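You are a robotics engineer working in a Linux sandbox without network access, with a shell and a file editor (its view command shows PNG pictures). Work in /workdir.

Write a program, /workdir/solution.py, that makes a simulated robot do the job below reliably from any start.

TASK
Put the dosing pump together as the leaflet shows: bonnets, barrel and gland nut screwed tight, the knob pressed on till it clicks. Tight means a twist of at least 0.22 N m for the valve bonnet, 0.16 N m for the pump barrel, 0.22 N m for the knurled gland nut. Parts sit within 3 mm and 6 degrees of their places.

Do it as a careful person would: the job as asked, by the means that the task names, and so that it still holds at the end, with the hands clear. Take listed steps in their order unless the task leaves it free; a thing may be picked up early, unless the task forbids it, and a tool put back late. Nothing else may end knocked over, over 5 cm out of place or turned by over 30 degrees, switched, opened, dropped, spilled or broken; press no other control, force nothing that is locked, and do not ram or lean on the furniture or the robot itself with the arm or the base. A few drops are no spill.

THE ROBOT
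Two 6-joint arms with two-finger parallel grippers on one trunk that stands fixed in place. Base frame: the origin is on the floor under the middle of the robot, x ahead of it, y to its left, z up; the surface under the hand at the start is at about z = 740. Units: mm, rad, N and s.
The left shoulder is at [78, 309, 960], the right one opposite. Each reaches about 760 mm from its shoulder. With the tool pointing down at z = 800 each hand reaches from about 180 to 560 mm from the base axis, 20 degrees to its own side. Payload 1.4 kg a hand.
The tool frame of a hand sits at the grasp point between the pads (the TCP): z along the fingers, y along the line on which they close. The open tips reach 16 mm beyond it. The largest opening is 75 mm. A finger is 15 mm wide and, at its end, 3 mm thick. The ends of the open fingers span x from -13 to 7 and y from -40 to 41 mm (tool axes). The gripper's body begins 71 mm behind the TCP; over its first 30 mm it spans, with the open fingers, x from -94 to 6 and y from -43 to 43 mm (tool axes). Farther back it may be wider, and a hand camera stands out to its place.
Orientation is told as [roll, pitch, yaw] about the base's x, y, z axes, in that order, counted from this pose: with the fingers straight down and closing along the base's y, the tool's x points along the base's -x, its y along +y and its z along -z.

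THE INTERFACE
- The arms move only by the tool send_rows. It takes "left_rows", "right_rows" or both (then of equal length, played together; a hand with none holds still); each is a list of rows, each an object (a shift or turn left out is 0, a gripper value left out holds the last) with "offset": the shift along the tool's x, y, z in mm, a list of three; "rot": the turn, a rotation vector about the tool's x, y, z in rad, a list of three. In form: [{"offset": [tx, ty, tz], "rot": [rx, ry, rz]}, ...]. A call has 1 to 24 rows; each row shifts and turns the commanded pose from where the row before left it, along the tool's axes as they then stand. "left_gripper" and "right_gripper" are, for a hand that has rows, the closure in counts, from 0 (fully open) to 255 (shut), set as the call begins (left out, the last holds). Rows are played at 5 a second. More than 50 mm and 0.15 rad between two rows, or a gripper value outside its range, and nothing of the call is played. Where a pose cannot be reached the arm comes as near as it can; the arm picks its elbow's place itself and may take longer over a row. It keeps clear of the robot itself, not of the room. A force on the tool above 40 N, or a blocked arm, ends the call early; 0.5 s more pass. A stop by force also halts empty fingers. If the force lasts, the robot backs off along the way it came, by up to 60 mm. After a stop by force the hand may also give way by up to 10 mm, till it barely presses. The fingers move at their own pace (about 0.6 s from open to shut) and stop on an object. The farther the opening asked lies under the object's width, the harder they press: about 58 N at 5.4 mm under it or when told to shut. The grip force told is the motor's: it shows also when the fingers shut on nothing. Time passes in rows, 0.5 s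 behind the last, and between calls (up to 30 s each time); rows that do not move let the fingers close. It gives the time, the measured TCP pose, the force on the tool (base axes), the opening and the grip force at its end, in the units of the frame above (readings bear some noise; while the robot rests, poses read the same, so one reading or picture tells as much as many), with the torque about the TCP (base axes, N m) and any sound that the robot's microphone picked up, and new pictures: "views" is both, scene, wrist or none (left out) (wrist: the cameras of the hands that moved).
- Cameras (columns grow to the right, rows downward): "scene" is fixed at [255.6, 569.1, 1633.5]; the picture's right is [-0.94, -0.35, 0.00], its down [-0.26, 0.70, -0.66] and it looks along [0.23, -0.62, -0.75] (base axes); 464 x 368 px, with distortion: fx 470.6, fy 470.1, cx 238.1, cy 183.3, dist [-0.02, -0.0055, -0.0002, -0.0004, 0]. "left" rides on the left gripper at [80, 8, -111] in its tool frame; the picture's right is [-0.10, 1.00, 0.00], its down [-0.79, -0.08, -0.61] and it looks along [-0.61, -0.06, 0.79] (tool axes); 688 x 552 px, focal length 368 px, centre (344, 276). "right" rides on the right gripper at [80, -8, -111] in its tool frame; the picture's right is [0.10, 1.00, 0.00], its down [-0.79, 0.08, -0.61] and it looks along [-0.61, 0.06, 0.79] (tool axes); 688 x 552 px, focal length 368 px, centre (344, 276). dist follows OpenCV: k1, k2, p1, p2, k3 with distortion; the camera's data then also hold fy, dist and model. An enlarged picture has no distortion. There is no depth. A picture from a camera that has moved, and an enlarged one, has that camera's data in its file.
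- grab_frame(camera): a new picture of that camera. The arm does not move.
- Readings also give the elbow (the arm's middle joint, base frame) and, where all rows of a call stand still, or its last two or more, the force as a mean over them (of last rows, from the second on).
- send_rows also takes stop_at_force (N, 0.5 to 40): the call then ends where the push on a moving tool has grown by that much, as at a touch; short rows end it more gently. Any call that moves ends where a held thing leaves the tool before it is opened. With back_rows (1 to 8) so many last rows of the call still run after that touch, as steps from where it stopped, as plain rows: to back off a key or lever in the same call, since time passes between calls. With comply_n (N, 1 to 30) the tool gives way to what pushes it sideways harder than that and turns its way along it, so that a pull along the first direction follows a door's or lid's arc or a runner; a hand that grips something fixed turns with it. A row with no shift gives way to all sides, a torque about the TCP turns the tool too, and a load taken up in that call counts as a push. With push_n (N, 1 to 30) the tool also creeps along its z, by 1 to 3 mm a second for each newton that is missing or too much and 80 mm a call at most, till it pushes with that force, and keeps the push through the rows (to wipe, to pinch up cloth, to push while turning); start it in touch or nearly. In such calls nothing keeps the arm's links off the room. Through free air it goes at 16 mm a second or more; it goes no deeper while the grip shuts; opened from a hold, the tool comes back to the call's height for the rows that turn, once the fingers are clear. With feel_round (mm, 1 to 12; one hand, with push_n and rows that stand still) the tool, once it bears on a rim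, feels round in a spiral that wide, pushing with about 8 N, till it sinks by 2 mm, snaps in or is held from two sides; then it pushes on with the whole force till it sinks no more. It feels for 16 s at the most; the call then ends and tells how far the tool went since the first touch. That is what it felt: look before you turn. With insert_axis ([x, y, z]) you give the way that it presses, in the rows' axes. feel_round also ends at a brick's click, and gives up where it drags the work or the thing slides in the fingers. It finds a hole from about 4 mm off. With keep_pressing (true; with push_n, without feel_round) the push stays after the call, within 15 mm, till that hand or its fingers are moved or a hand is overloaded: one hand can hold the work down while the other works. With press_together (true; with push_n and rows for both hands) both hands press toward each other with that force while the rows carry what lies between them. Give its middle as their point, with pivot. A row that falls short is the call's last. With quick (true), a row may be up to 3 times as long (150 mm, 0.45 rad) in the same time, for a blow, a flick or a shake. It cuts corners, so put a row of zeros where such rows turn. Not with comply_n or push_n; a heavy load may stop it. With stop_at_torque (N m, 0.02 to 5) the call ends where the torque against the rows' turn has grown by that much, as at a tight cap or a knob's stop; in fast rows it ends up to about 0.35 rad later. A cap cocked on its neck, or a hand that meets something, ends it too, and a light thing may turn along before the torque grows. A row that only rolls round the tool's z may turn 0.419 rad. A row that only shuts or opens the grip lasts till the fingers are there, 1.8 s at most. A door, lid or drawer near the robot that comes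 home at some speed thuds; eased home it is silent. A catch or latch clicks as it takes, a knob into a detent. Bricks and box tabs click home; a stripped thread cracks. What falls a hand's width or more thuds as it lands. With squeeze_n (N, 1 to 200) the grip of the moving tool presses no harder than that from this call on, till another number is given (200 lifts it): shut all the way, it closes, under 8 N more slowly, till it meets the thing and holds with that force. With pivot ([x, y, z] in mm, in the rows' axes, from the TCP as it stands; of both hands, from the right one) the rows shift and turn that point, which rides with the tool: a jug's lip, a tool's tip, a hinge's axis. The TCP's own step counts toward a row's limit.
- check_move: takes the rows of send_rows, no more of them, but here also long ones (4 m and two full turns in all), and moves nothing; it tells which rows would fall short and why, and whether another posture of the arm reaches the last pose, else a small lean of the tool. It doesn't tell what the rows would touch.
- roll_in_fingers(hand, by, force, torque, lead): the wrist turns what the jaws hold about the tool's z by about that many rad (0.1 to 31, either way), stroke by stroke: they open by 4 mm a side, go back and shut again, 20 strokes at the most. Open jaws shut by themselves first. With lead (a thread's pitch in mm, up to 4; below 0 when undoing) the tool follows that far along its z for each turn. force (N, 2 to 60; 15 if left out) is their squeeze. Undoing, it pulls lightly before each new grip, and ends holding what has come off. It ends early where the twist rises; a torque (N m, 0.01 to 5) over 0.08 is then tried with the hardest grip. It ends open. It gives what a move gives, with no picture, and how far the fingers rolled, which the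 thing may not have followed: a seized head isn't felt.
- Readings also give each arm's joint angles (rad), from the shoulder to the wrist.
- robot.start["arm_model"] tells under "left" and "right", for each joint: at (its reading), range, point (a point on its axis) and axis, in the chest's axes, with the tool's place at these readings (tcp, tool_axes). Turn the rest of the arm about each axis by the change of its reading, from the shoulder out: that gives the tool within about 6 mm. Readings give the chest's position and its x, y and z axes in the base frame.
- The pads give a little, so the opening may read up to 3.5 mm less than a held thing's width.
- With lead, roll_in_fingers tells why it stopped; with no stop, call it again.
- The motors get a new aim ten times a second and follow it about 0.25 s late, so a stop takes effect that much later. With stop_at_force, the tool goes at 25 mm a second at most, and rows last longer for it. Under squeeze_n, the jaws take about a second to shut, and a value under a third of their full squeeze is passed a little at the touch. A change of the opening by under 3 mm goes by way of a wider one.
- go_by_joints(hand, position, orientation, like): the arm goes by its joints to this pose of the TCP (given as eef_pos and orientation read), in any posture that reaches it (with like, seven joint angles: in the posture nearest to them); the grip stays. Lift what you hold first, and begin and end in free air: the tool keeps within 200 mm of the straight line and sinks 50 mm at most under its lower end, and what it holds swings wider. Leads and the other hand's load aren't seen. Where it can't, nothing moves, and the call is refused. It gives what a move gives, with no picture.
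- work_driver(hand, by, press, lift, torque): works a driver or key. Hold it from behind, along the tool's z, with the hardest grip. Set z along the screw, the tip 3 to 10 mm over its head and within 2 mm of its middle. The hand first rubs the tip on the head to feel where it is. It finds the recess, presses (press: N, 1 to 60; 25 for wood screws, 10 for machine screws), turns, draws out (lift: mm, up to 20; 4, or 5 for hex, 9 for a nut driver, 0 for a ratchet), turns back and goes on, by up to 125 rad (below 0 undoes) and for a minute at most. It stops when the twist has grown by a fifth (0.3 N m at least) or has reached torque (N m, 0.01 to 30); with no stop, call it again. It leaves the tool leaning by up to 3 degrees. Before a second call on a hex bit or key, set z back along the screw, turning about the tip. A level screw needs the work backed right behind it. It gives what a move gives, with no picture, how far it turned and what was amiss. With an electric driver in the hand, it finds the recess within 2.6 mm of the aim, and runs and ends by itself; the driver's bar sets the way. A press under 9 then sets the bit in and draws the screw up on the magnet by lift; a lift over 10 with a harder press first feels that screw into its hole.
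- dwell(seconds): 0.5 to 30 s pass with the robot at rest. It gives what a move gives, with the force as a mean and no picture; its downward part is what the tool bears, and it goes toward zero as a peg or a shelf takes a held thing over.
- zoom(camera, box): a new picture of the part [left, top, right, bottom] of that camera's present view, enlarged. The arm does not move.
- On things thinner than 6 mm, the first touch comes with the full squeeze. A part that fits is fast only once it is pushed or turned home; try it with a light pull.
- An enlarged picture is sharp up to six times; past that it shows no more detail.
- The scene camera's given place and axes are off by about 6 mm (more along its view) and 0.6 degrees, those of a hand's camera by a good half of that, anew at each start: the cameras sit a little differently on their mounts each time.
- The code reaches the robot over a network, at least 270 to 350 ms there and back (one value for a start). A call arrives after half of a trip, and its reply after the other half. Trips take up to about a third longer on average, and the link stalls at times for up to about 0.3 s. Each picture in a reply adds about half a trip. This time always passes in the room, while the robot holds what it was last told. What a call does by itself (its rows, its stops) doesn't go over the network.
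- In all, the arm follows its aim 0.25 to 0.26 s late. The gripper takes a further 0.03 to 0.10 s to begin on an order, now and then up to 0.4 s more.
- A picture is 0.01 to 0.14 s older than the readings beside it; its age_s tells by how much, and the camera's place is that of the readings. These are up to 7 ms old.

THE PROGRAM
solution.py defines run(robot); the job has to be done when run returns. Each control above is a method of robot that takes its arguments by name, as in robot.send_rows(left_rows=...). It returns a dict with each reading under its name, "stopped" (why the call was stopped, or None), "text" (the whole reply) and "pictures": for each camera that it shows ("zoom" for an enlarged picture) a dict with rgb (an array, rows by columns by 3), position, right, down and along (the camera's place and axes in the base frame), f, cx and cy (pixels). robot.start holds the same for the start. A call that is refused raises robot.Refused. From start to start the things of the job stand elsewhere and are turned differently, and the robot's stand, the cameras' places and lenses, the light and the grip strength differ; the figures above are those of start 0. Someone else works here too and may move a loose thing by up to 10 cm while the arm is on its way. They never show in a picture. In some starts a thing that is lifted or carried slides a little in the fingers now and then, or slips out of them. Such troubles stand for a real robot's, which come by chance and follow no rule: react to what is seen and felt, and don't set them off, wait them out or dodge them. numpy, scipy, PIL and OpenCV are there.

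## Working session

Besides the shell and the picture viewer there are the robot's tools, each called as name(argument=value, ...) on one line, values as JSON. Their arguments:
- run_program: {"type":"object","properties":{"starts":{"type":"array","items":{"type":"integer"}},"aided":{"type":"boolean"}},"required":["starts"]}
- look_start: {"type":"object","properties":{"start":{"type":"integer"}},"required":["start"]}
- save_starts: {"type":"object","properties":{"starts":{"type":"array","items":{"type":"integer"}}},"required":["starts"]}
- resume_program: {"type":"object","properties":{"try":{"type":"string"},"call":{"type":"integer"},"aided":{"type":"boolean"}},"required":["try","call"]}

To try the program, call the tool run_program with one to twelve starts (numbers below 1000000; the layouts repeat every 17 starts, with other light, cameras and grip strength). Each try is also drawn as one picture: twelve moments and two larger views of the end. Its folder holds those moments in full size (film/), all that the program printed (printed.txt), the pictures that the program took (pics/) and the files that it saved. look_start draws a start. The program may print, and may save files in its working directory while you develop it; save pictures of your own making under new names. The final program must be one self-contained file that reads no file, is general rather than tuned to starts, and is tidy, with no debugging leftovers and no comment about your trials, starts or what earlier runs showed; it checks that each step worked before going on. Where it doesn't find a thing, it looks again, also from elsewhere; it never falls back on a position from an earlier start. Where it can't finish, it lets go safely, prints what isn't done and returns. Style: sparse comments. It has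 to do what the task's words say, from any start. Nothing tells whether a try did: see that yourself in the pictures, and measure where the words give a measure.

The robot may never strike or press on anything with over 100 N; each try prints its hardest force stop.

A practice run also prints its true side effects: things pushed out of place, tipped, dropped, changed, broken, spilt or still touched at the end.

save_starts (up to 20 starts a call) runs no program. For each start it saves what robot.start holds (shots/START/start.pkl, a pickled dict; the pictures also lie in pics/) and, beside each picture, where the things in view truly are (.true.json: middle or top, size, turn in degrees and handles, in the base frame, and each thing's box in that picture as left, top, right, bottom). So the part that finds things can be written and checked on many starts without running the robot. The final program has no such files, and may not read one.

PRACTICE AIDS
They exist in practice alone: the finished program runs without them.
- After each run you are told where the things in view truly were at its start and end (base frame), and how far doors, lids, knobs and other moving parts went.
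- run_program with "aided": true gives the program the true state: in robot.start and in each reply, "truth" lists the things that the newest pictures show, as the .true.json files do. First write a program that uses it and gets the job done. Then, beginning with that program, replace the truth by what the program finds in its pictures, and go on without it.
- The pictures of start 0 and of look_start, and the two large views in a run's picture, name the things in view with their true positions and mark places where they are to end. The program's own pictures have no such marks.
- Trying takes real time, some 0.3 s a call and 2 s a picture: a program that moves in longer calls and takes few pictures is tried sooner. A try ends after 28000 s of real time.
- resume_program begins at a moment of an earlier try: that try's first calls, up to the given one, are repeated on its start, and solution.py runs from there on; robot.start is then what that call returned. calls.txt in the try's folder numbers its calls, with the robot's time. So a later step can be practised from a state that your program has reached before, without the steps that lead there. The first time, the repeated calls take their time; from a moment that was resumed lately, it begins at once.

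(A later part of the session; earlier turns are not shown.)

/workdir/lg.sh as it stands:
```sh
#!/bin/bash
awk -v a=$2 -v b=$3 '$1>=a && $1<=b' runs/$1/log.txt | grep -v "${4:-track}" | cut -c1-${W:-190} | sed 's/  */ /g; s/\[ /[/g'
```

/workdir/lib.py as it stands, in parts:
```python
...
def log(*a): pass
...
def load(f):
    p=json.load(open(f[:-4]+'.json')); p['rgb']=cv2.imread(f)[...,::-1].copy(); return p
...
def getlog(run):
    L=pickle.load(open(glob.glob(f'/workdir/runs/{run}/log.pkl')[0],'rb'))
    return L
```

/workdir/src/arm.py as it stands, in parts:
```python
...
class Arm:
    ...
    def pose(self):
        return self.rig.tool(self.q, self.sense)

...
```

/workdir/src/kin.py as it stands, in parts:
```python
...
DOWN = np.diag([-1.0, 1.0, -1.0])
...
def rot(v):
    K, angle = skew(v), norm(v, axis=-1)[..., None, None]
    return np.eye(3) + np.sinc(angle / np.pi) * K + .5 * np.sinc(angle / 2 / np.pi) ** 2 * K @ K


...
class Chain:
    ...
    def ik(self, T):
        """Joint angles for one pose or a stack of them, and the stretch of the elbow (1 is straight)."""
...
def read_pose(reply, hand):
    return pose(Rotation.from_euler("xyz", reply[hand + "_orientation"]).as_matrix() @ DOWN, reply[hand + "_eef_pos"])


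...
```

```bash
cd /workdir && cat src/kin.py src/world.py src/shapes.py
```

```text
from collections import Counter, namedtuple
from contextlib import suppress
from functools import lru_cache, partial
from itertools import chain, islice, product

import numpy as np
import cv2
from scipy.linalg import block_diag
from scipy.spatial.transform import Rotation

DOWN = np.diag([-1.0, 1.0, -1.0])
UP = np.array([0.0, 0.0, 1.0])
JOINTS = [0, 1, 3, 4, 5, 6]
TABLE = 740.0
rad = np.radians
norm = np.linalg.norm


def unit(v):
    return v / norm(v, axis=-1, keepdims=True)


def skew(v):
    return np.cross(np.eye(3), np.asarray(v, float)[..., None, :])


def rot(v):
    K, angle = skew(v), norm(v, axis=-1)[..., None, None]
    return np.eye(3) + np.sinc(angle / np.pi) * K + .5 * np.sinc(angle / 2 / np.pi) ** 2 * K @ K


def rotvec(R):
    return Rotation.from_matrix(R).as_rotvec()


def pose(R, p):
    T = np.zeros(np.broadcast_shapes(np.shape(R)[:-2], np.shape(p)[:-1]) + (4, 4))
    T[..., :3, :3], T[..., :3, 3], T[..., 3, 3] = R, p, 1
    return T


def shifted(T, by):
    return pose(T[..., :3, :3], T[..., :3, 3] + by)


def twisted(T, twist):
    return pose(rot(twist[..., 3:]) @ T[..., :3, :3], T[..., :3, 3] + twist[..., :3])


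def inv(T):
    return pose(T[:3, :3].T, -T[:3, :3].T @ T[:3, 3])


def apply(T, P):
    P = np.asarray(P, float)
    return P @ np.swapaxes(T[..., :3, :3], -1, -2) + (T[..., :3, 3] if P.ndim == 1 else T[..., None, :3, 3])


def attitude(heading, lean):
    """Tool axes with level jaws; the hand camera looks toward the heading, the fingers lean that way."""
    return rot(np.multiply.outer(heading, UP)) @ rot(np.multiply.outer(lean, [0, -1, 0])) @ DOWN


class Chain:
    def __init__(self, model, chest):
        pick = lambda key: np.array(model[key], float)[JOINTS]
        self.at, self.range = pick("at"), pick("range")
        self.point, self.axis = pick("point") + chest, unit(pick("axis"))
        self.home = pose(nearest_rotation(np.array(model["tool_axes"], float).T), np.array(model["tcp"]) + chest)
        p, a = self.point, self.axis
        self.base = p[0, :2]
        out = np.cross(a[1], UP)
        self.azimuth = np.arctan2(out[1], out[0])
        z = self.home[:3, 2]
        wrist = p[4] + a[4] * ((p[3] - p[4]) @ a[4])
        flat = np.array([[(x - p[0]) @ out, x[2]] for x in (p[1], p[2], p[3], wrist)])
        self.shoulder = flat[0]
        links = np.diff(flat, axis=0)
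        self.length = norm(links, axis=1)
        self.wrist = apply(inv(self.home), wrist)
        self.signs = np.array([a[0, 2], 1, 1, 1, np.sign(a[4] @ np.cross(a[1], z)), np.sign(a[5] @ z)])
        self.zero = np.zeros(6)
        self.zero = self.at - self.ik(self.home)[0]

    def fk(self, q, frames=False):
        """The tool's pose for one posture or a stack of them; with frames, also each joint's point and axis."""
        T, points, axes = np.broadcast_to(np.eye(4), q.shape[:-1] + (4, 4)), [], []
        for p, a, d in zip(self.point, self.axis, np.moveaxis(q - self.at, -1, 0)):
            points.append(T[..., :3, :3] @ p + T[..., :3, 3])
            axes.append(T[..., :3, :3] @ a)
            R = rot(np.multiply.outer(d, a))
            T = T @ pose(R, p - R @ p)
        return (T @ self.home, np.stack(points, -2), np.stack(axes, -2)) if frames else T @ self.home

    def ik(self, T):
        """Joint angles for one pose or a stack of them, and the stretch of the elbow (1 is straight)."""
        R, p = T[..., :3, :3], T[..., :3, 3]
        w = p + R @ self.wrist
        d = w[..., :2] - self.base
        az = np.arctan2(d[..., 1], d[..., 0])
        out = np.stack([np.cos(az), np.sin(az), 0 * az], -1)
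        side = np.cross(UP, out)
        z = R[..., 2]
        a4 = np.arctan2((z * out).sum(-1), z[..., 2]) % (2 * np.pi)
        swing = -np.arcsin(np.clip((z * side).sum(-1), -1, 1))
        l2, l3, l4 = self.length
        r = norm(d, axis=-1) - self.shoulder[0] - l4 * np.sin(a4)
        h = w[..., 2] - self.shoulder[1] - l4 * np.cos(a4)
        span = np.hypot(r, h)
        bend = np.arccos(np.clip((span ** 2 - l2 ** 2 - l3 ** 2) / (2 * l2 * l3), -1, 1))
        a2 = np.arctan2(r, h) - np.arctan2(l3 * np.sin(bend), l2 + l3 * np.cos(bend))
        hinge = unit(np.cross(side, z))
        roll = np.arctan2(-(hinge * R[..., 1]).sum(-1), (hinge * R[..., 0]).sum(-1))
        q = np.stack([az, a2, bend, a4 - a2 - bend, swing, roll], -1) * self.signs + self.zero
        return q, span / (l2 + l3)


def nearest_rotation(M):
    u, _, vt = np.linalg.svd(M)
    return u @ vt


def read_pose(reply, hand):
    return pose(Rotation.from_euler("xyz", reply[hand + "_orientation"]).as_matrix() @ DOWN, reply[hand + "_eef_pos"])


def camera_pose(picture):
    return pose(nearest_rotation(np.array([picture[k] for k in ("right", "down", "along")]).T), picture["position"])


class Rig:
    """An arm's true geometry: the chain of its readings, and the errors that the hand camera reveals."""
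    # Joint offsets, sag under the hand's weight, gear play, shift of the shoulder, tilt of the camera.
    MEAN = np.r_[np.zeros(6), rad([0, 1, 2.5, 6.5, 9, 0]), rad([-.15, -.1, 0, 0, -.05, -.05]), np.zeros(3), rad([0, -.3, 0])]
    SPREAD = np.r_[rad([1.5, 1.5, 1.5, 2.5, 2.5, 2.5]), rad([.01, 1.5, 1.5, 2.5, 4, .01]), rad([.12] * 6), [8, 8, 6], rad([.3] * 3)]
    WOBBLE, STRAINED = np.r_[[.4] * 3, rad([.12] * 3)], np.r_[[1.5] * 3, rad([.4] * 3)]

    def __init__(self, world, start, hand):
        self.world, self.slot = world, world.add(self.MEAN, self.SPREAD)
        self.chain = Chain(start["arm_model"][hand], np.array(start["chest position"]))
        self.told_mount = inv(read_pose(start, hand)) @ camera_pose(start["pictures"][hand])
        self.finger_mount = self.told_mount
        self.last = None

    @property
    def errors(self):
        return self.world.x[self.slot]

    @property
    def mount(self):
        tilt = pose(rot(self.errors[21:]), [0, 0, 0])
        return tilt @ self.finger_mount

    def levers(self, q, place=(-44, 0, -110)):
        """The joints' torques (N m) for each newton that hangs on a place of the hand, by default its own middle."""
        T, points, axes = self.chain.fk(q, True)
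        return (np.cross(apply(T, place)[..., None, :] - points, -UP) * axes).sum(-1) / 1000

    def bend(self, q, sense):
        """What the joints' true angles exceed their readings by."""
        return self.errors[:6] + self.errors[6:12] * self.levers(q) + self.errors[12:18] * sense

    def touch_up(self, q):
        """The leftover error seen in the newest picture, which holds only near its posture."""
        if self.last is None:
            return np.zeros(6)
        return np.multiply.outer(np.exp(-((q - self.last.q) ** 2).sum(-1) / .4 ** 2), self.last.wobble)

    def tool(self, q, sense=0):
        return twisted(shifted(self.chain.fk(q + self.bend(q, sense)), self.errors[18:21]), self.touch_up(q))

    def joints(self, T, sense=0):
        """The readings at which the tool truly has this pose, and the stretch of the elbow."""
        T = shifted(T, -self.errors[18:21])
        q = self.chain.ik(T)[0] - self.errors[:6]
        true, stretch = self.chain.ik(twisted(T, -self.touch_up(q)))
        return true - self.bend(true - self.bend(q, 0), sense), stretch

    def linear(self, q, sense):
        """The tool's pose, and its shift and turn for each error term."""
        T, points, axes = self.chain.fk(q + self.bend(q, sense), True)
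        turn = np.c_[np.cross(axes, T[:3, 3] - points), axes]
        twists = np.vstack([turn, turn * self.levers(q)[:, None], turn * sense[:, None], np.eye(6)[:3],
                            np.c_[np.zeros((3, 3)), T[:3, :3].T]])
        return shifted(T, self.errors[18:21]), twists


class Thing:
    def __init__(self, world, shape, middle, axis, floor, spread):
        """`floor` is the height of what it stands on, if that is known."""
        self.world, self.shape, self.kind, self.axis, self.floor = world, shape, shape.kind, axis, floor
        self.rest = None if floor is None else floor + shape.height / 2
        self.slot = world.add(middle, np.full(3, spread))
        self.size, self.evidence, self.loose = shape.size, 0, shape.kind not in ("port", "boss", "rod")

    @property
    def middle(self):
        return self.world.x[self.slot]

    @property
    def bottom(self):
        return self.middle - self.axis * self.shape.height / 2

    @property
    def top(self):
        return self.middle[2] + self.shape.height / 2

    def distance(self, P):
        d = P - self.bottom
        z = d @ self.axis
        return self.shape.distance(np.sqrt(np.maximum((d * d).sum(-1) - z * z, 0)), z)


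class Box:
    def __init__(self, T, half):
        self.T, self.half, self.middle, self.size = T, np.array(half, float), T[:3, 3], norm(half)

    def distance(self, P):
        d = np.abs((P - self.middle) @ self.T[:3, :3]) - self.half
        return norm(np.maximum(d, 0), axis=-1) + np.minimum(d.max(-1), 0)


class Look:
    def __init__(self, rig, q, sense, view):
        self.rig, self.q, self.sense, self.view = rig, q, sense, view
        self.sights, self.shows_load, self.wobble, self.spread = [], False, np.zeros(6), Rig.WOBBLE

    @property
    def camera(self):
        return twisted(self.rig.linear(self.q, self.sense)[0], self.wobble) @ self.rig.mount

    def shows(self, thing):
        return any(thing is seen for seen, _ in self.sights)

    def tilt(self, thing):
        return np.arccos(min(1, abs(self.camera[2, :3] @ dict(self.sights)[thing].axis)))


class World:
    """Least squares over the arms' errors and the places of the things, from all pictures so far."""
    OPEN = 16

    def __init__(self):
        self.x, self.H, self.b = np.zeros(0), np.zeros((0, 0)), np.zeros(0)
        self.covariance, self.looks, self.standing = np.zeros((0, 0)), [], []

    def add(self, mean, spread):
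        n, weight = len(self.x), 1 / np.square(spread)
        self.x, self.b = np.r_[self.x, mean], np.r_[self.b, weight * mean]
        self.H, self.covariance = block_diag(self.H, np.diag(weight)), block_diag(self.covariance, np.diag(1 / weight))
        return slice(n, len(self.x))

    def thing(self, shape, middle, axis=UP, floor=None, spread=100):
        thing = Thing(self, shape, middle, axis, floor, spread)
        if floor is not None:
            self.standing.append(thing)
        return thing

    def residuals(self, look, sights):
        T, twists = look.rig.linear(look.q, look.sense)
        C = T @ look.rig.mount
        R, misses, motions = C[:3, :3].T, [], []
        J = np.zeros((6 * len(sights), len(self.x)))
        for k, (thing, sight) in enumerate(sights):
            misses += [sight.middle - R @ (thing.middle - C[:3, 3]), (sight.axis - R @ thing.axis) * (thing.axis[2] == 1)]
            motions.append(np.block([[-R, R @ skew(thing.middle - T[:3, 3])], [0 * R, R @ skew(thing.axis) * (thing.axis[2] == 1)]]))
            J[6 * k:6 * k + 3, thing.slot] = R
        A = np.vstack(motions)
        J[:, look.rig.slot] = A @ twists.T
        return np.concatenate(misses), J, A * look.spread

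    def mismatch(self, look, thing, sight):
        r, J, A = self.residuals(look, [(thing, sight)])
        return r @ np.linalg.solve(J @ self.covariance @ J.T + A @ A.T + sight.covariance, r)

    def doubt(self, look, thing):
        """How far the thing may be from where this picture should show it, across the line of sight."""
        _, J, A = self.residuals(look, [(thing, Sight(None, thing.middle, thing.axis, None, 0))])
        across = skew(unit(apply(inv(look.camera), thing.middle)))
        return np.sqrt(np.linalg.eigvalsh(across @ (J @ self.covariance @ J.T + A @ A.T)[:3, :3] @ across.T)[-1])

    def normal(self, look, trust):
        r, J, A = self.residuals(look, look.sights)
        scale = np.ones(len(look.sights))
        for _ in range(1 if trust else 3):
            W = np.linalg.inv(block_diag(*[s.covariance * k for (_, s), k in zip(look.sights, scale)]) + A @ A.T)
            wobble = A.T @ W @ r
            left = (r - A @ wobble).reshape(-1, 6)
            scale = [1 + e @ np.linalg.solve(s.covariance, e) / 10 for e, (_, s) in zip(left, look.sights)]
        look.wobble = wobble * look.spread
        H = J.T @ W @ J
        return H, J.T @ W @ r + H @ self.x

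    def see(self, look, thing, sight):
        look.sights.append((thing, sight))
        if look not in self.looks:
            self.looks.append(look)

    def solve(self, rounds=3):
        while len(self.looks) > self.OPEN:
            H, b = self.normal(self.looks.pop(0), False)
            self.H, self.b = self.H + H, self.b + b
        for k in range(rounds):
            H, b = self.H.copy(), self.b.copy()
            for thing in self.standing:
                z = thing.slot.stop - 1
                weight = 1 / (.3 ** 2 + (self.x[z] - thing.rest) ** 2 * (k > 0) / 3)
                H[z, z] += weight
                b[z] += weight * thing.rest
            for look in self.looks:
                more = self.normal(look, k == 0)
                H, b = H + more[0], b + more[1]
            self.covariance = np.linalg.inv(H)
            self.x = self.covariance @ b
        for look in self.looks:
            self.normal(look, False)
            if look.spread is not Rig.STRAINED:
                look.rig.last = look


# Outlines of the round parts: radius, height, strength of the rim there, strength of the wall that follows.
PROFILES = {
    "seat": [(4.5, 0, .5, 0), (5.7, 0, .4, 0), (7.2, 2.8, .3, 1), (7, 8, 0, 0), (14.05, 8, 1, 1), (14.1, 16.45, 1, 0),
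             (13.5, 17, 0, 0), (6.1, 17, 1, 0), (4.5, 15, .7, 0)],
    "poppet": [(0, 0, 0, 0), (2.5, 0, .5, 0), (3.75, 1.6, .5, 1), (3.95, 14, 0, 0), (9.3, 13.9, 1, 1), (9.45, 22.95, 1, 0),
               (3.9, 23, .3, 1), (3.95, 28, .3, 1), (2.6, 30, .5, 0), (0, 30, 0, 0)],
    "spring": [(5.3, 0, 0, 0), (6.9, 0, 0, 0), (6.9, 16, 0, 0), (5.3, 16, 0, 0)],
    "ring": [(13.8, .65, .5, 0), (15, 0, 0, 0), (19.4, .1, 1, 1), (19.5, 7.15, 1, 0), (19, 7.8, 0, 0), (14.75, 7.8, .3, 0),
             (13.5, 6.3, 1, 0)],
    "bush": [(6.4, 0, .5, 0), (14, 0, 0, 0), (15.8, 1.6, .5, 1), (15.9, 6.9, 0, 0), (18.95, 6.9, 1, 1), (19, 14.95, 1, 0),
             (6.4, 14.95, 1, 0)],
    "knob": [(0, 0, 0, 0), (12.8, .7, 1, 1), (12.8, 19, .7, 1), (10.95, 22, 1, 0), (0, 22, 0, 0)],
    "nut": [(20.6, 0, .5, 0), (25.05, .3, .3, .3), (25.3, 23.35, .5, 0), (24.1, 25, 1, 0), (8.65, 25, 1, 0),
            (9.1, 22.2, .4, 0), (20, 22, 0, 0)],
    "barrel": [(16.5, 0, 0, 0), (25.45, .1, .3, .3), (25.3, 21, .4, 0), (20, 24.6, 1, .5), (20, 65.7, .7, 0),
               (19, 68, 0, 0), (20, 69.8, .5, 0), (19, 72, 0, 0), (20, 73.8, .5, 0), (19, 76, 0, 0), (20, 77.8, .7, 0),
               (18.6, 79.9, 0, 0), (17.8, 79.9, 1, 0), (16.6, 77.5, 1, 0)],
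    "bonnet": [(17, 0, .3, 0), (21.1, 0, .4, .3), (20.7, 23.3, .3, 0), (14.5, 26.3, 1, .5), (14.55, 49.4, 1, 0),
               (13.05, 51.55, .7, 0), (6.05, 51.55, .3, .3), (6.75, 60, 0, .3), (6.95, 64.6, .3, 1), (6, 69.1, 1, 0),
               (3.8, 69.1, 1, 0), (4, 40, 0, 0)],
    "piston": [(0, 0, 0, 0), (15, 0, 0, 0), (15.95, 2, 1, 1), (15.8, 8.3, 1, 1), (15.8, 10.6, 1, 1), (15.85, 19.2, 1, 0),
               (15.5, 20, 0, 0), (5.8, 20, 0, .7), (5.85, 103, .5, 0), (4.4, 105, .5, 0), (0, 105, 0, 0)],
    "rod": [(0, 0, 0, 0), (5.85, 0, 0, .7), (5.85, 14, 1, 0), (4.4, 16, 1, 0), (0, 16, 0, 0)],
    "port": [(7.6, 0, 0, 0), (14.5, 0, 0, 0), (16.1, 2, .3, 0), (14.5, 4, 0, 0), (16.1, 6, .4, 0), (14.5, 8, 0, 0),
             (16.1, 10, .4, 0), (14.5, 12, 0, 0), (16, 14, .7, 0), (14.55, 16, 1, 0), (9, 16, 1, 0), (7.45, 14.25, 1, 0)],
    "boss": [(5, 0, 0, 0), (20.1, .45, .3, 0), (18.5, 2.5, 0, 0), (20.05, 4.55, .4, 0), (18.5, 6.5, 0, 0),
             (20, 8.55, .4, 0), (18.5, 10.5, 0, 0), (20, 12.55, .7, 0), (18.6, 14.1, .5, 0), (13, 14, .5, .5), (13, 17.9, 1, 0),
             (11.4, 20.05, 1, 0), (4.85, 20, 1, 0)],
}
PAINT = {"seat": "white", "bush": "white", "piston": "white", "poppet": "red", "ring": "yellow", "knob": "black",
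         "spring": "sparkle"}


class Shape:
    """A part that is round about its z axis, and what it shows to an eye in its x-z plane."""
    GRID = 0.1

    def __init__(self, kind):
        self.kind, self.paint = kind, PAINT.get(kind, "grey")
        self.profile = np.array(PROFILES[kind], float)
        self.radius, self.height = self.profile[:, :2].max(0)
        self.size = np.hypot(self.radius, self.height / 2)
        solid = np.zeros((int(self.height / self.GRID) + 4, int(self.radius / self.GRID) + 4), np.uint8)
        corners = np.round((self.profile[:, :2] / self.GRID + [0, 1]) * 16).astype(np.int32)
        self.solid = cv2.erode(cv2.fillPoly(solid, [corners], 1, shift=4), np.ones((3, 5))) > 0
        self.aspects, self.hull = {}, cv2.convexHull(np.float32(np.r_[self.profile[:, :2], [[0, 0], [0, self.height]]]))[:, 0]
        padded = np.uint8(np.pad(solid, ((200, 200), (0, 200))) == 0)
        self.gaps = (cv2.distanceTransform(padded, cv2.DIST_L2, 5) - cv2.distanceTransform(1 - padded, cv2.DIST_L2, 5)) * self.GRID

    def rest(self, tilt):
        """The height of the middle over a level face that the part touches with this tilt."""
        return (self.hull[:, 0] * abs(np.sin(tilt)) - (self.hull[:, 1] - self.height / 2) * np.cos(tilt)).max()

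    def fallen(self):
        """The axes with which the part can lie other than upright."""
        sides = np.roll(self.hull, -1, 0) - self.hull
        tilts = np.arctan2(sides[:, 1], sides[:, 0])[norm(sides, axis=1) > 6]
        headings = np.linspace(0, 2 * np.pi, int(max(18, .8 * self.size)), endpoint=False)
        axes = [rot(heading * UP) @ [np.sin(tilt), 0, np.cos(tilt)] for tilt in tilts if .5 < tilt < 2.6 for heading in headings]
        return axes + [-UP] * (self.kind in ("seat", "bush", "knob", "nut", "barrel"))

    def distance(self, r, z):
        cell = np.stack([z / self.GRID + 201, r / self.GRID])
        last = np.reshape(self.gaps.shape, (2,) + (1,) * r.ndim) - 1
        near = np.clip(cell, 0, last)
        return self.gaps[tuple((near + .5).astype(int))] + np.hypot(*(cell - near)) * self.GRID

    def inside(self, P):
        r = np.minimum(np.hypot(P[..., 0], P[..., 1]) / self.GRID + .5, self.solid.shape[1] - 1)
        z = np.clip(P[..., 2] / self.GRID + 1.5, 0, self.solid.shape[0] - 1)
        return self.solid[z.astype(int), r.astype(int)]

    def edges(self, eye):
        rows = []
        for (r, z, rim, wall), (r1, z1, _, _) in zip(self.profile, np.roll(self.profile, -1, 0)):
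            if rim:
                a = np.linspace(0, 2 * np.pi, int(max(12, 5 * r)), endpoint=False)
                c, s, one = np.cos(a), np.sin(a), np.ones(len(a))
                rows.append(np.c_[r * c, r * s, z * one, -s, c, 0 * one, rim * one])
            c = (r + (r1 - r) / (z1 - z) * (eye[2] - z)) / eye[0] if wall else 1
            if abs(c) < 1:
                n = int(max(2, abs(z1 - z) / 1.25))
                t = (np.arange(n)[:, None] + .5) / n
                for s in np.sqrt(1 - c * c) * np.array([1, -1]):
                    a, b = np.array([r * c, r * s, z]), np.array([r1 * c, r1 * s, z1])
                    rows.append(np.c_[a + t * (b - a), np.tile(np.r_[unit(b - a), wall], (n, 1))])
        E = np.vstack(rows)
        steps = np.r_[np.geomspace(.3, 5, 12), np.arange(6, 100.)]
        return E[~self.inside(E[:, None, :3] + steps[:, None] * unit(eye - E[:, :3])[:, None]).any(1)]

    def aspect(self, step):
        """Edges (place, direction, strength), points on the face and points just beside it, from 3 * step degrees."""
        if step not in self.aspects:
            a = np.radians(np.clip(3 * step, .5, 179.5))
            toward, middle = np.array([np.sin(a), 0, np.cos(a)]), np.array([0, 0, self.height / 2])
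            eye = middle + 220 * toward
            cell = np.sqrt(self.radius * self.size) / 6
            u = np.arange(-self.size * 1.3 - 6, self.size * 1.3 + 6, cell)
            plane = middle + u[:, None, None] * np.cross([0, 1, 0], toward) + u[None, :, None] * [0, 1, 0]
            rays = plane[:, :, None] + unit(plane - eye)[:, :, None] * np.arange(-self.size * 1.2, self.size * 1.2, .7)[:, None]
            hit = self.inside(rays)
            first = np.take_along_axis(rays, hit.argmax(2)[..., None, None], 2)[:, :, 0]
            hit = hit.any(2)
            gap = cv2.distanceTransform(np.uint8(~hit), cv2.DIST_L2, 3) * cell
            face = first[hit]
            if self.kind == "piston":
                face = face[face[:, 2] < 21]
            if self.paint == "grey":
                ends = ~self.inside(face + [0, 0, 2 * np.sign(toward[2])])
                face = face[ends] if ends.sum() > 5 else face
            self.aspects[step] = self.edges(eye), face, plane[(gap > 2.5) & (gap < 2.5 + 1.5 * cell)]
        return self.aspects[step]


class Coil(Shape):
    def edges(self, eye):
        a = np.linspace(0, 2 * np.pi, 30, endpoint=False)
        c, s, one = np.cos(a), np.sin(a), np.ones(len(a))
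        E = np.vstack([np.c_[6.1 * c, 6.1 * s, z * one, -s, c, 0 * one, one] for z in np.linspace(.8, 15.2, 7)])
        return E[(E[:, 0] > -1.5) | (np.abs(E[:, 2] - (15.2 if eye[2] > 8 else .8)) < .1)]


SHAPES = {kind: (Coil if kind == "spring" else Shape)(kind) for kind in PROFILES}
```

```bash
cd /workdir && export OMP_NUM_THREADS=1; cat lib.py | head -40; W=220 ./lg.sh 027_start20 215 228 "track|load"; sed -n '245,255p' runs/027_start20/calls.txt | cut -c1-200; python - <<'E'
import pickle
L=pickle.load(open('runs/027_start20/log.pkl','rb'))
for i in (250,251,252):
    n,kw,r=L[i]
    print(i,n,{k:v for k,v in kw.items() if 'rows' not in k},len(kw['left_rows']))
    print(r['text'][:900])
E
```

```text
import sys,json,glob,pickle,time,os
def log(*a): pass
for _m in os.environ.get('MODS','kin shapes vision').split(): exec(compile(open(f'/workdir/src/{_m}.py').read(),f'src/{_m}.py','exec'))
np.set_printoptions(precision=2,suppress=True,linewidth=200)
def load(f):
    p=json.load(open(f[:-4]+'.json')); p['rgb']=cv2.imread(f)[...,::-1].copy(); return p
def campose(p):
    u,_,vt=np.linalg.svd(np.array([p['right'],p['down'],p['along']],float).T);return pose(u@vt,p['position'])
def rdg(r,h): return pose(Rotation.from_euler("xyz", r[h + "_orientation"]).as_matrix() @ DOWN, r[h + "_eef_pos"])
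def sheet(ims,f,cols=4):
    ims=list(ims)+[ims[0]*0]*(-len(ims)%cols)
    cv2.imwrite(f,np.vstack([np.hstack(ims[i:i+cols]) for i in range(0,len(ims),cols)])[...,::-1])
def dots(im,uv,col=(0,255,0),r=12):
    for p in uv: cv2.circle(im,tuple(np.round(np.clip(p,-1e4,1e4)*16).astype(int)),r,col,-1,cv2.LINE_AA,4)
RUNS=sorted(glob.glob('/workdir/runs/00[78]_start*'),key=lambda s:int(s.split('start')[1]))
def unjpg(p):
    if 'rgb' not in p: p['rgb']=cv2.imdecode(p['jpg'],1)[...,::-1].copy()
    return p
def getlog(run):
    L=pickle.load(open(glob.glob(f'/workdir/runs/{run}/log.pkl')[0],'rb'))
    return L
217 track bonnet 0.62 2 [-1.34 -1.29 1.34]
217 track bonnet 0.65 3 [0.07 -0.84 0.46]
217 track boss 0.57 6 [-0.18 -1.07 0.42]
217 track ring 0.77 1 [0.14 -0.91 -0.21]
217 track port 0.00 0 [-2.27 2.27 0. ]
217 track port 0.00 0 [0. 0. 0.]
217 track poppet 0.00 0 [1.1 2.19 0. ]
217 track poppet 0.00 0 [0. 0. 0.]
217 track seat 0.00 0 [2.23 2.23 0. ]
217 track seat 0.00 0 [0. 0. 0.]
221 shut 41.80 26.90 [0.2 -0.5 -2.19]
222 turn [88. 86.87] [-0.41 -0.4 1.02] [-1.7, 1.2, 0.0] [0.02, 0.09, 0.07]
223 turn [176. 174.2] [-0.21 0.34 0.93] [0.1, -1.1, 2.4] [0.03, -0.26, 0.09]
224 turn [230. 228.39] [-0.02 0.91 0.61] [1.6, -1.0, 2.3] [-0.03, -0.02, 0.08]
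228 shut 40.30 27.30 [0.3 -1.13 -3.53]
245 1000.6 s send_rows
246 1004.3 s send_rows
247 1005.9 s send_rows
248 1010.7 s send_rows
249 1016.4 s send_rows
250 1019.1 s send_rows
251 1025.7 s send_rows
252 1026.7 s send_rows
253 1028.4 s send_rows
254 1029.9 s send_rows
255 1031.4 s send_rows
250 send_rows {'left_gripper': 255, 'views': 'none'} 6
t: 1019.1
left_eef_pos: [391.3, 76.7, 805.4]
left_orientation: [-0.033, 0.002, 1.422]
left_ft_force: [2.0, -1.3, -0.2]
left_mean force: [2.55, -0.74, 0.04]
left_wrist_torque: [-0.06, 0.42, -0.05]
left_gripper_width: 41.3
left_finger_force: 27.2
left_joint angles: [0.494, 0.572, 0.0, 1.81, 0.728, 1.581, 1.915]
left_elbow: [204.8, 222.3, 1183.2]
right_eef_pos: [195.4, -563.0, 990.7]
right_orientation: [-0.011, -0.071, -1.183]
right_ft_force: [0.0, -0.1, 0.2]
right_mean force: [0.08, -0.17, -0.2]
right_wrist_torque: [0.02, -0.02, -0.02]
right_gripper_width: 38.9
right_finger_force: 0.0
right_joint angles: [-1.098, 0.195, 0.0, 1.559, 1.318, 1.587, 0.086]
right_elbow: [93.8, -362.8, 1219.4]
left joints allow a turn about the tool's z of: [4.014, 0.0]
chest position: [0.1, 0.1, 959.9]
chest axes: [[1.0, 0.0, -0.0001], [0.0, 1.0, 0.0], [0.0001, 0.0, 1.0]]
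251 send_rows {'stop_at_torque': 0.3, 'views': 'none'} 22
t: 1025.7
left_eef_pos: [416.9, 75.3, 803.2]
left_orientation: [-0.021, -0.112, -0.057]
left_ft_force: [1.7, 1.2, 0.3]
left_wrist_torque: [0.05, 0.04, 0.02]
left_gripper_width: 14.7
left_finger_force: 2.8
left_joint angles: [0.527, 0.77, 0.0, 1.461, 0.801, 1.604, 0.468]
left_elbow: [236.4, 198.2, 1149.4]
right_eef_pos: [195.5, -563.0, 990.7]
right_orientation: [-0.011, -0.071, -1.183]
right_ft_force: [0.5, -0.1, -0.1]
right_wrist_torque: [-0.01, -0.01, 0.02]
right_gripper_width: 38.9
right_finger_force: 0.0
right_joint angles: [-1.098, 0.195, 0.0, 1.559, 1.318, 1.587, 0.086]
right_elbow: [93.8, -362.8, 1219.4]
left joints allow a turn about the tool's z of: [2.618, -1.571]
chest position: [0.1, 0.1, 959.9]
chest axes: [[1.0, 0.0, -0.0001], [0.0, 1.0, 0.0], [0.0001, 0.0, 1.0]]
252 send_rows {'stop_at_torque': 0.3, 'views': 'none'} 22
t: 1026.7
left_eef_pos: [420.6, 72.1, 803.5]
left_orientation: [-0.035, -0.124, -0.057]
left_ft_force: [-0.4, -0.4, 1.0]
left_wrist_torque: [-0.01, 0.01, 0.02]
left_gripper_width: 0.1
left_finger_force: 42.1
left_joint angles: [0.527, 0.77, 0.0, 1.457, 0.787, 1.595, 0.464]
left_elbow: [235.1, 199.6, 1147.9]
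right_eef_pos: [195.4, -563.0, 990.7]
right_orientation: [-0.011, -0.071, -1.183]
right_ft_force: [0.1, -0.8, 0.3]
right_wrist_torque: [0.01, -0.01, 0.01]
right_gripper_width: 38.9
right_finger_force: 0.0
right_joint angles: [-1.098, 0.195, 0.0, 1.559, 1.318, 1.587, 0.086]
right_elbow: [93.8, -362.8, 1219.4]
left joints allow a turn about the tool's z of: [2.618, -1.571]
chest position: [-0.0, 0.1, 959.9]
chest axes: [[1.0, 0.0, 0.0], [0.0, 1.0, 0.0], [0.0, 0.0, 1.0]]
stopped in row 1 (left hand): the held thing left the tool; the commanded pose is now the measured one
```

```bash
cd /workdir && export OMP_NUM_THREADS=1; cat jt.py; cat > an17.py <<'E'
import sys
from lib import *
def commands(run,hand):
    L=getlog(run); st=L[0][2]
    ch=Chain(st['arm_model'][hand],np.array(st['chest position']))
    C=None; out={}
    for i,(n,kw,r) in enumerate(L):
        if n=='go_by_joints' and kw['hand']==hand:
            C=pose(Rotation.from_euler('xyz',kw['orientation']).as_matrix()@DOWN,kw['position'])
        elif n=='send_rows' and hand+'_rows' in kw and C is not None:
            for row in kw[hand+'_rows']:
                if row: C=C@pose(rot(np.array(row['rot'])),row['offset'])
            if 'is now the measured one' in r['text']: C=read_pose(r,hand)
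        if C is not None and n in('send_rows','go_by_joints'):
            M=read_pose(r,hand); out[i]=(C.copy(),M,np.degrees(ch.ik(C)[0]-ch.ik(M)[0]),np.degrees(ch.ik(M)[0]),r[hand+'_ft_force'],r[hand+'_gripper_width'],r['stopped'])
    return out
if __name__=='__main__':
    out=commands(sys.argv[1],sys.argv[2])
    for i in range(int(sys.argv[3]),int(sys.argv[4])+1):
        if i in out:
            C,M,d,q,f,w,s=out[i]; print(i,C[:3,3].round(1),(M[:3,3]-C[:3,3]).round(1),d.round(1),q.round(),f,w,(s or '')[:20])
E
python an17.py 027_start20 left 218 254;  python an17.py 027_start14 left 135 154
```

```text
from sv import *
def cmds(L):
    rb=Fake(L); sc=Scene(); arms={h:Arm(rb,sc,h) for h in('left','right')}; cmd={}
    for i,(n,kw,e) in enumerate(L):
        if n=='go_by_joints': cmd[kw['hand']]=pose(Rotation.from_euler('xyz',kw['orientation']).as_matrix()@DOWN,kw['position'])
        for h,a in arms.items():
            q0=a.q
            if h+'_eef_pos' in e: a.note(e)
            if h+'_rows' in kw:
                if e['stopped'] or 'out of reach' in e['text'] or 'push_n' in kw: cmd.pop(h,None)
                if h in cmd:
                    Q=[cmd[h]]
                    for r in kw[h+'_rows']: cmd[h]=cmd[h]@pose(rot(np.array(r.get('rot',[0,0,0.]))),r.get('offset',[0,0,0])); Q.append(cmd[h])
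                    yield i,h,a,a.chain.ik(np.array(Q))[0],q0,a.q,kw,e
if __name__=='__main__':
    L=getlog(sys.argv[1]); lo,hi=int(sys.argv[2]),int(sys.argv[3])
    for i,h,a,Q,q0,q,kw,e in cmds(L):
        if lo<=i<=hi: print(i,len(Q)-1,'moved',np.degrees(q-q0).round(1),'cmd-q',np.degrees(Q[-1]-q).round(2),e[h+'_ft_force'])
218 [389.5  77.1 886.7] [ 4.4 -5.   9.8] [-0.7  0.6  1.5 -0.6 -0.8 -1. ] [ 30.  25.  92.  60.  94. 111.] [-0.3, -0.6, 1.3] 54.4 
219 [385.3  82.2 806.7] [ 5.9 -5.3  9.6] [-0.7  0.8  1.3 -0.7 -0.8 -1. ] [ 28.  32. 102.  45.  91. 106.] [0.4, -0.5, 1.2] 54.4 
220 [393.8  70.7 811.5] [-2.3  3.6  1.4] [ 0.   0.9 -0.9 -0.  -0.6 -0.4] [ 28.  33. 102.  44.  90. 106.] [-1.7, 0.7, -0.8] 54.4 
221 [393.8  70.7 811.5] [-2.3  3.5  1.8] [ 0.   0.7 -0.6 -0.5 -0.5 -0.4] [ 28.  33. 101.  44.  90. 106.] [-2.5, 1.5, 1.2] 41.8 
222 [392.   78.1 805.3] [ 0.9 -1.8  5.7] [ 0.3  0.5  0.5 -0.7  0.8 -1.6] [32. 45. 81. 53. 91. 22.] [-1.7, 1.2, 0.0] 41.8 
223 [396.7  71.3 815.9] [-1.1  2.3 -4. ] [ 0.3 -1.8  2.  -1.9  0.  -2.3] [ 40.  41.  88.  50.  91. -57.] [0.1, -1.1, 2.4] 41.8 
224 [396.8  71.7 815.7] [-1.   1.7 -4. ] [-0.3 -1.6  1.8 -1.8 -0.7 -2.2] [  40.   33.  101.   44.   91. -110.] [1.6, -1.0, 2.3] 41.8 
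225 [396.8  71.7 815.7] [ 2.7 -2.1 -3.9] [-0.2 -1.6  1.7 -0.7 -0.6 -0.5] [  40.   33.  101.   43.   90. -112.] [1.5, -1.1, -0.4] 53.7 
226 [396.2  80.8 807.9] [ 2.2 -6.   2.9] [-0.4  0.   0.8  0.   0.5  1. ] [ 35.  46.  79.  54.  91. -12.] [-2.6, 1.5, -0.1] 53.7 
227 [392.9  73.7 818.4] [ 1.2 -0.8 -7.7] [ 0.1 -2.1  1.5 -0.6  0.2  0.4] [ 29.  34. 101.  44.  91. 106.] [1.7, -1.6, -0.5] 53.7 
228 [392.9  73.7 818.4] [-1.2 -0.1 -8.1] [ 0.1 -2.1  1.5 -1.1  0.5  0.4] [ 28.  34. 101.  44.  90. 106.] [2.0, -0.9, -0.4] 40.3 
229 [392.1  74.6 809. ] [0. 0. 0.] [0. 0. 0. 0. 0. 0.] [28. 35. 98. 46. 91. 99.] [-1.3, 0.3, 3.8] 40.5 stopped in row 4 (le
230 [393.4  74.7 813.9] [-1.2  0.2 -4.5] [-0.4 -0.3 -0.5  0.1 -0.6 -3.5] [ 28.  34. 100.  44.  90. 100.] [3.2, -1.2, 0.7] 40.5 
231 [391.6  78.6 802.6] [-0.2 -3.1  5.9] [-0.3  1.8 -1.6  1.1  0.4 -3.4] [ 28.  35. 100.  45.  90.  99.] [-2.7, 0.9, 0.8] 40.5 
232 [391.6  78.9 802.3] [-0.2 -3.1  6.2] [-0.2  1.9 -1.8  1.3  0.7 -3.5] [ 28.  35. 100.  45.  91.  98.] [-2.6, -0.4, 1.2] 40.5 
233 [391.1  78.2 802.3] [ 0.3 -2.5  6.2] [-0.   2.  -1.9  1.3  0.7 -3.7] [28. 35. 99. 45. 91. 97.] [-2.5, 0.9, 0.8] 40.5 
234 [390.6  77.6 802.3] [ 0.8 -2.   6.2] [ 0.   1.9 -1.8  1.2  0.6 -3.8] [28. 35. 99. 45. 91. 96.] [-2.7, 0.3, 1.0] 40.5 
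235 [390.5  77.2 802.5] [ 0.7 -1.7  6. ] [-0.   2.  -2.   1.4  0.4 -4.2] [28. 35. 99. 45. 91. 96.] [-0.5, 0.2, -0.1] 40.5 
236 [390.8  77.9 802.2] [ 0.3 -2.2  6.1] [-0.   1.9 -1.7  1.1  0.6 -3.8] [28. 35. 98. 45. 91. 94.] [-2.3, 1.2, 1.7] 40.5 
237 [391.9  78.  801.5] [-0.  -1.4  5.7] [ 0.8  1.8 -1.7  1.2  1.2 -4.9] [33. 44. 83. 51. 91. 13.] [-1.4, 1.9, 0.0] 40.5 
238 [395.   69.1 811.6] [ 0.4  5.  -4. ] [ 0.8 -1.   0.8 -0.4  0.2 -4. ] [ 40.  38.  94.  45.  90. -69.] [2.6, -1.4, 1.7] 40.7 
239 [397.2  71.9 811.9] [-0.9  2.6 -4.1] [-0.2 -1.2  0.9 -0.5 -0.5 -4.7] [  40.   33.  103.   41.   90. -108.] [2.2, -1.0, 1.4] 40.7 
240 [397.2  71.9 811.9] [-1.2  2.4 -4.5] [-0.2 -1.2  0.8 -0.4 -0.6 -4. ] [  40.   33.  103.   41.   90. -109.] [1.7, -0.3, -0.4] 54.7 
241 [396.1  80.7 805.4] [-1.5 -1.6  4.5] [-0.   1.4 -1.3  0.8  0.6 -0.4] [ 35.  45.  82.  52.  91. -11.] [-3.2, 1.4, 0.8] 54.7 
242 [392.8  73.7 815.9] [-1.5  3.4 -7.3] [ 0.3 -0.7 -0.7  0.3  0.3 -2.8] [ 28.  33. 103.  43.  91. 110.] [1.8, -1.3, -0.5] 54.7 
243 [392.8  73.7 815.9] [-1.3  3.3 -7.4] [ 0.3 -0.7 -0.8  0.4  0.2 -2.8] [ 28.  32. 103.  42.  91. 110.] [1.8, -0.2, -0.3] 41.3 
244 [392.5  75.1 799.8] [2.2 1.1 6. ] [ 0.8  2.2 -2.3  1.6 -0.1 -5.1] [31. 44. 84. 50. 90. 29.] [-1.9, 0.6, 1.0] 41.3 
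245 [397.   68.3 810.1] [-1.7  2.5 -3.9] [ 0.7 -1.   0.9 -0.6  0.7 -4.8] [ 39.  42.  88.  48.  90. -51.] [2.3, -1.5, 2.8] 41.3 
246 [397.3  72.5 810.9] [-3.7 -0.2 -4.7] [-0.2 -1.3  1.2 -0.9  0.7 -4.8] [  41.   34.  101.   43.   91. -104.] [1.3, -1.3, 1.4] 41.3 
247 [397.3  72.5 810.9] [-2.6 -1.2 -4.5] [-0.2 -1.2  1.1 -0.7  0.7 -3.8] [  41.   34.  101.   43.   91. -105.] [1.2, -1.4, -0.2] 54.5 
248 [396.   80.7 802.9] [-2.  -2.1  2.9] [ 0.   1.5 -1.8  1.5  0.6 -1.7] [35. 45. 82. 51. 91. -9.] [-2.0, 0.6, 0.9] 54.5 
249 [392.9  73.7 813.4] [-1.5  2.9 -8. ] [ 0.4 -0.9 -0.6  0.3  0.4 -2.5] [ 28.  33. 103.  42.  91. 109.] [2.0, -1.1, 0.7] 54.5 
250 [392.9  73.7 813.4] [-1.6  3.  -8. ] [ 0.4 -0.7 -1.   0.7  0.5 -3. ] [ 28.  33. 104.  42.  91. 110.] [2.0, -1.3, -0.2] 41.3 
251 [392.5  75.9 796.6] [24.4 -0.6  6.6] [ 1.2  2.1 -1.3  5.2 -1.8 -2.8] [30. 44. 84. 46. 92. 27.] [1.7, 1.2, 0.3] 14.7 
252 [420.6  72.1 803.5] [0. 0. 0.] [0. 0. 0. 0. 0. 0.] [30. 44. 83. 45. 91. 27.] [-0.4, -0.4, 1.0] 0.1 stopped in row 1 (le
253 [387.5  78.3 793.8] [30.2 -6.3  9.2] [ 0.9  1.8  0.   5.5 -1.5 -0.8] [30. 44. 83. 46. 91. 26.] [2.7, 0.1, 1.2] 0.1 
254 [392.2  75.4 796.7] [25.7 -3.5  6.4] [ 0.9  1.6 -0.6  5.2 -1.5 -1. ] [30. 45. 83. 46. 91. 26.] [1.5, 0.8, -0.9] 0.1 
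135 [503.4 323.3 811.2] [-1.6 -0.5 -5.3] [-0.2 -0.9  0.2 -0.1 -0.3 -0.2] [   3.   42.   87.   50.   91. -108.] [3.1, -0.1, -0.1] 53.6 
136 [500.  327.  806.6] [ 0.  -1.3  5. ] [-0.1  1.4 -1.4  0.7  0.7  2.6] [-2. 56. 60. 64. 91. -9.] [-3.8, -0.1, 0.6] 53.6 
137 [506.2 325.  816.1] [-3.5  1.6 -9.2] [ 0.5 -1.5  0.3 -0.3  0.5  0.7] [ -8.  42.  86.  52.  91. 112.] [2.0, 0.5, -0.2] 53.6 
138 [506.2 325.  816.1] [-3.2  1.9 -9.3] [ 0.5 -1.4  0.2 -0.1  0.5  0.7] [ -8.  42.  86.  51.  92. 111.] [1.9, 0.9, 0.0] 40.3 
139 [503.6 321.2 799.5] [3.8 2.2 6.3] [ 0.4  1.5 -1.   1.1  0.  -1.7] [-5. 56. 61. 62. 91. 28.] [-3.1, -0.8, 0.8] 40.5 
140 [506.4 315.8 810.9] [-0.5  2.8 -4.2] [ 0.6 -0.9  0.7 -0.3  0.6 -1.1] [  2.  52.  70.  58.  90. -53.] [3.6, -0.8, 1.6] 40.1 
141 [503.1 324.  810.3] [-1.2 -2.3 -4.9] [-0.2 -0.9  0.6 -0.4  0.4 -0.8] [   3.   43.   87.   50.   91. -107.] [3.7, -0.5, 1.1] 40.7 
142 [503.1 324.  810.3] [-1.1 -1.5 -4.8] [-0.1 -0.9  0.5 -0.4  0.4 -0.3] [   3.   42.   87.   50.   91. -107.] [1.5, -0.2, 0.2] 54.3 
143 [499.9 327.  804. ] [-0.1 -0.9  3.6] [-0.1  1.2 -1.3  0.8  0.7  2.4] [-2. 57. 60. 63. 91. -9.] [-3.9, -0.4, 0.5] 54.3 
144 [506.3 325.  813.5] [-3.5  2.6 -9.4] [ 0.6 -1.6  0.5 -0.3  0.5  1.1] [ -8.  43.  86.  51.  91. 111.] [2.4, 0.8, -0.2] 54.3 
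145 [506.3 325.  813.5] [ -4.    2.8 -10. ] [ 0.6 -1.4  0.1 -0.   0.4  0.8] [ -8.  43.  87.  51.  92. 111.] [0.9, 0.8, -0.7] 41.3 
146 [504.5 322.3 796.2] [3.8 2.5 6.7] [ 0.5  1.5 -1.1  1.1  0.2 -1.9] [-5. 57. 61. 62. 91. 28.] [-0.6, -0.7, 1.8] 41.2 
147 [507.2 314.9 807.6] [-0.1  2.4 -4.3] [ 0.6 -1.   0.9 -0.3  0.4 -1.7] [  2.  52.  70.  57.  90. -53.] [3.2, -0.2, 0.8] 41.0 
148 [502.8 321.5 806.6] [-1.  -1.7 -4.6] [-0.2 -1.1  0.9 -0.6  0.1 -1.3] [   3.   43.   87.   50.   90. -106.] [0.7, -1.5, 1.8] 40.8 
149 [502.8 321.5 806.6] [-1.7 -0.7 -5.4] [-0.1 -1.   0.5 -0.5  0.  -0.3] [   3.   43.   87.   49.   90. -107.] [1.6, -0.9, 0.6] 53.5 
150 [499.9 327.  801.5] [-0.6 -0.5  3.9] [-0.   1.7 -2.1  1.3  0.7  2.7] [-2. 56. 61. 63. 91. -9.] [-2.5, -0.6, 0.4] 53.5 
151 [506.3 325.  811. ] [-4.8  2.4 -9.5] [ 0.6 -1.3  0.  -0.2  0.6  0.8] [ -8.  43.  87.  51.  91. 111.] [1.8, 0.4, 0.2] 53.5 
152 [506.3 325.  811. ] [-3.8  2.8 -9.7] [ 0.6 -1.3 -0.1  0.1  0.4  0.6] [ -8.  43.  87.  50.  92. 112.] [3.8, 0.3, -0.4] 41.4 
153 [528.7 334.5 801.2] [0. 0. 0.] [0. 0. 0. 0. 0. 0.] [-6. 57. 61. 57. 92. 27.] [-0.3, 0.9, -0.2] 1.3 stopped in row 22 (l
154 [498.  319.7 789.9] [29.  13.1 10.8] [ 1.   1.7  0.4  5.4 -1.1 -1.1] [-6. 57. 61. 57. 92. 27.] [3.8, 1.6, 3.3] 0.1 
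```

```bash
cd /workdir && for r in 0 6 14 15 20; do echo == $r; grep -B6 "don't get round" runs/027_start$r/log.txt | grep "down\|TROUBLE" | cut -c1-100; done; echo; cat runs/027_start*/log.txt | grep "  down" | awk '{$1=$1};1' | cut -d' ' -f1,3- | tr '\n' ';' | cut -c1-3000; echo; W=200 ./lg.sh 027_start6 495 520 "track"
```

```text
== 0
== 6
475   down [-0.65  3.17 -1.31]
476   down [-1.66  0.21 -4.99]
476 TROUBLE the fingers don't get round the nut
484   down [-1.46 -0.1  -4.6 ]
485   down [-1.08 -0.21 -4.49]
485 TROUBLE the fingers don't get round the nut
== 14
== 15
30   down [-3.77  1.26 -6.19]
31   down [ 4.54 -1.55  6.46]
31 TROUBLE the fingers don't get round the seat
67   down [2.15 1.55 6.22]
68   down [-1.63 -1.61 -6.4 ]
68 TROUBLE the fingers don't get round the poppet
== 20
389   down [-0.56  2.21  1.19]
390   down [-3.45  1.29 -6.89]
390 TROUBLE the fingers don't get round the bush

25 [-0.39 0.11 -1.27];42 [-0.76 -0.74 -2.98];43 [ 0.86 -0.39 -1.3 ];59 [ 0.18 -1.46 -0.93];73 [-0.5 -0.53 -1.78];87 [-0.5 0.13 -0.85];102 [0.99 0.13 0.63];119 [-1.41 0.92 -3.16];120 [-0.75 0.32 -0.32];197 [ 0.27 -1.34 -1.78];265 [ 1.02 -1.34 0.8 ];282 [-0.18 0.49 -0.14];364 [-0.94 1.53 1.33];379 [1.11 1.99 0.72];393 [-0.77 -0.18 0.47];466 [-0.51 -0.05 0.05];36 [0.02 0.29 0.01];48 [-1.37 0.68 -0.49];60 [0.74 1.6 1.76];72 [0.45 0.72 2.01];85 [1.1 0.58 0.78];101 [-0.6 -0.26 0.25];115 [ 0.11 -0.15 -0.91];187 [-0.32 1.02 0.57];244 [ 0.78 -1.46 -0.33];277 [ 1.24 -0.2 1.97];290 [ 1.48 -1.12 1.55];345 [1.07 0.31 1.16];359 [ 0.02 -0.42 0.35];373 [0.3 0.44 0.86];387 [0.03 0.94 3.87];388 [ 2.4 -1.14 0.83];400 [ 0.52 -0.16 1.16];458 [-1.82 0.58 -1.05];30 [-3.77 1.26 -6.19];31 [ 4.54 -1.55 6.46];37 [-0.18 -0.39 1.29];54 [-0.13 -0.42 -0.82];67 [2.15 1.55 6.22];68 [-1.63 -1.61 -6.4 ];76 [-0.93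 0.64 -0.74];90 [-1.37 -0.58 -0.75];102 [-0.66 0.68 -2.03];117 [0.81 0.41 0.2 ];131 [-0.92 -0.83 -0.82];146 [0.2 0.74 0.75];195 [0.27 0.63 0.2 ];253 [ 0.87 -0.15 3.3 ];254 [-0.1 0.06 0.54];269 [-0.35 0.53 0.36];328 [-0.81 -1.03 0.04];357 [1.34 0.06 3.05];358 [-0.32 0.39 -2.36];371 [-1.14 0.89 -1.27];385 [ 0.9 -0.43 0.73];465 [ 0.04 -0.21 0.51];27 [1.15 1.03 2.29];28 [-0.31 2.09 -1.13];43 [-0.71 1.47 -0.21];58 [-0.92 1.27 -1.76];74 [-0.85 -1.07 0.52];87 [0.56 0.97 1.15];104 [-0.41 -0.27 -0.8 ];118 [-1.01 0.36 1.29];135 [-0.02 -0.66 0.32];199 [-0.64 1.06 -0.77];278 [-0.32 -0.23 -1.23];293 [1.31 1.59 2.76];294 [-0.52 0.26 -1.97];356 [-0.39 -1.37 -1.55];372 [0.28 0.99 0.19];389 [-0.56 2.21 1.19];390 [-3.45 1.29 -6.89];398 [1.08 0.3 1.28];411 [ 0.03 -1.99 1.8 ];412 [-2.02 1.79 -3.15];428 [ 1.4 -0.54 3.59];429 [0.7 0.64 0.67];481 [-0.49 1.21 -0.78];116 [-1.48 -0.05 -0.77];128 [ 0.2 -0.13 0.53];140 [ 1.42 -0.68 1.21];152 [ 0.14 0.04 -0.52];170 [1.05 0.83 0.91];223 [-1.46 -0.48 2.41];224 [-1.56 -0.45 2.1 ];242 [-0.66 -0.82 0.21];294 [-1.92 0.12 0.02];347 [-0.72 -0.12 -0.02];364 [-0.79 -0.81 0.3 ];425 [-1.89 -0.11 -2.95];426 [ 0.24 -0.5 -0.25];441 [ 0.3 0.63 -0.42];459 [ 0.45 -0.4 0.91];475 [-0.65 3.17 -1.31];476 [-1.66 0.21 -4.99];484 [-1.46 -0.1 -4.6 ];485 [-1.08 -0.21 -4.49];494 [1.44 0.47 1.96];576 [ 1.61 -0.41 -1.38];

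495 shut 50.40 57.90
498 load nut 0.60 [0.19 -0.04 0.74] [-0.54 0.07 0.38]
498 hover [-5.4 -4.31 -6.28] [40.46 35.64]
500 gate [1.51 1.79 -0.34] [-0.02 -0.02 -0.28 0.99 0.03 -0.07]
502 gate [-0.58 -0.08 -1.69] [-0.06 0.13 -0.61 0.53 -0.06 0.01]
503 halfway [4.15 4.03 4.98]
504 reading [13.83 11.75 24.88]
504 seen [13.83 11.75 24.88] [-0.3, -1.8, 8.8] [([463.0, 37.0, 897.0], 37.0, 3)]
504 TROUBLE the nut doesn't go in
504 CHECKPOINT
513 load nut 0.70 [1.12 -0.03 -1.27] [-6.9 -0.39 5.82]
513 SLID
513 hover [-1.6 -5.9 -7. ] [38.77 44.66]
513 TROUBLE the nut has slid in the fingers
513 CHECKPOINT
515 load nut 0.61 [0.13 0.02 -0.2 ] [-0.06 -0.09 0.06]
515 sits? bush True [0.25 -0.24 1.3 ] 0.34 [([450.0, 25.0, 863.0], -96.0, 0)]
516 load nut 0.64 [-0.02 0.04 -0.02] [0.03 -0.16 -0.03]
516 sits? piston True [2.43 1.56 0.05] 4.20 [([450.0, 26.0, 854.0], -140.0, 2)]
518 load nut 0.64 [0.01 0.05 0.04] [0. -0.06 -0. ]
518 hover [-3.66 1.67 -3.94] [40.47 44.7 ]
520 gate [0.2 -0.23 1.03] [0.05 -0.05 0.4 -0.49 -0.07 -0.34]
```

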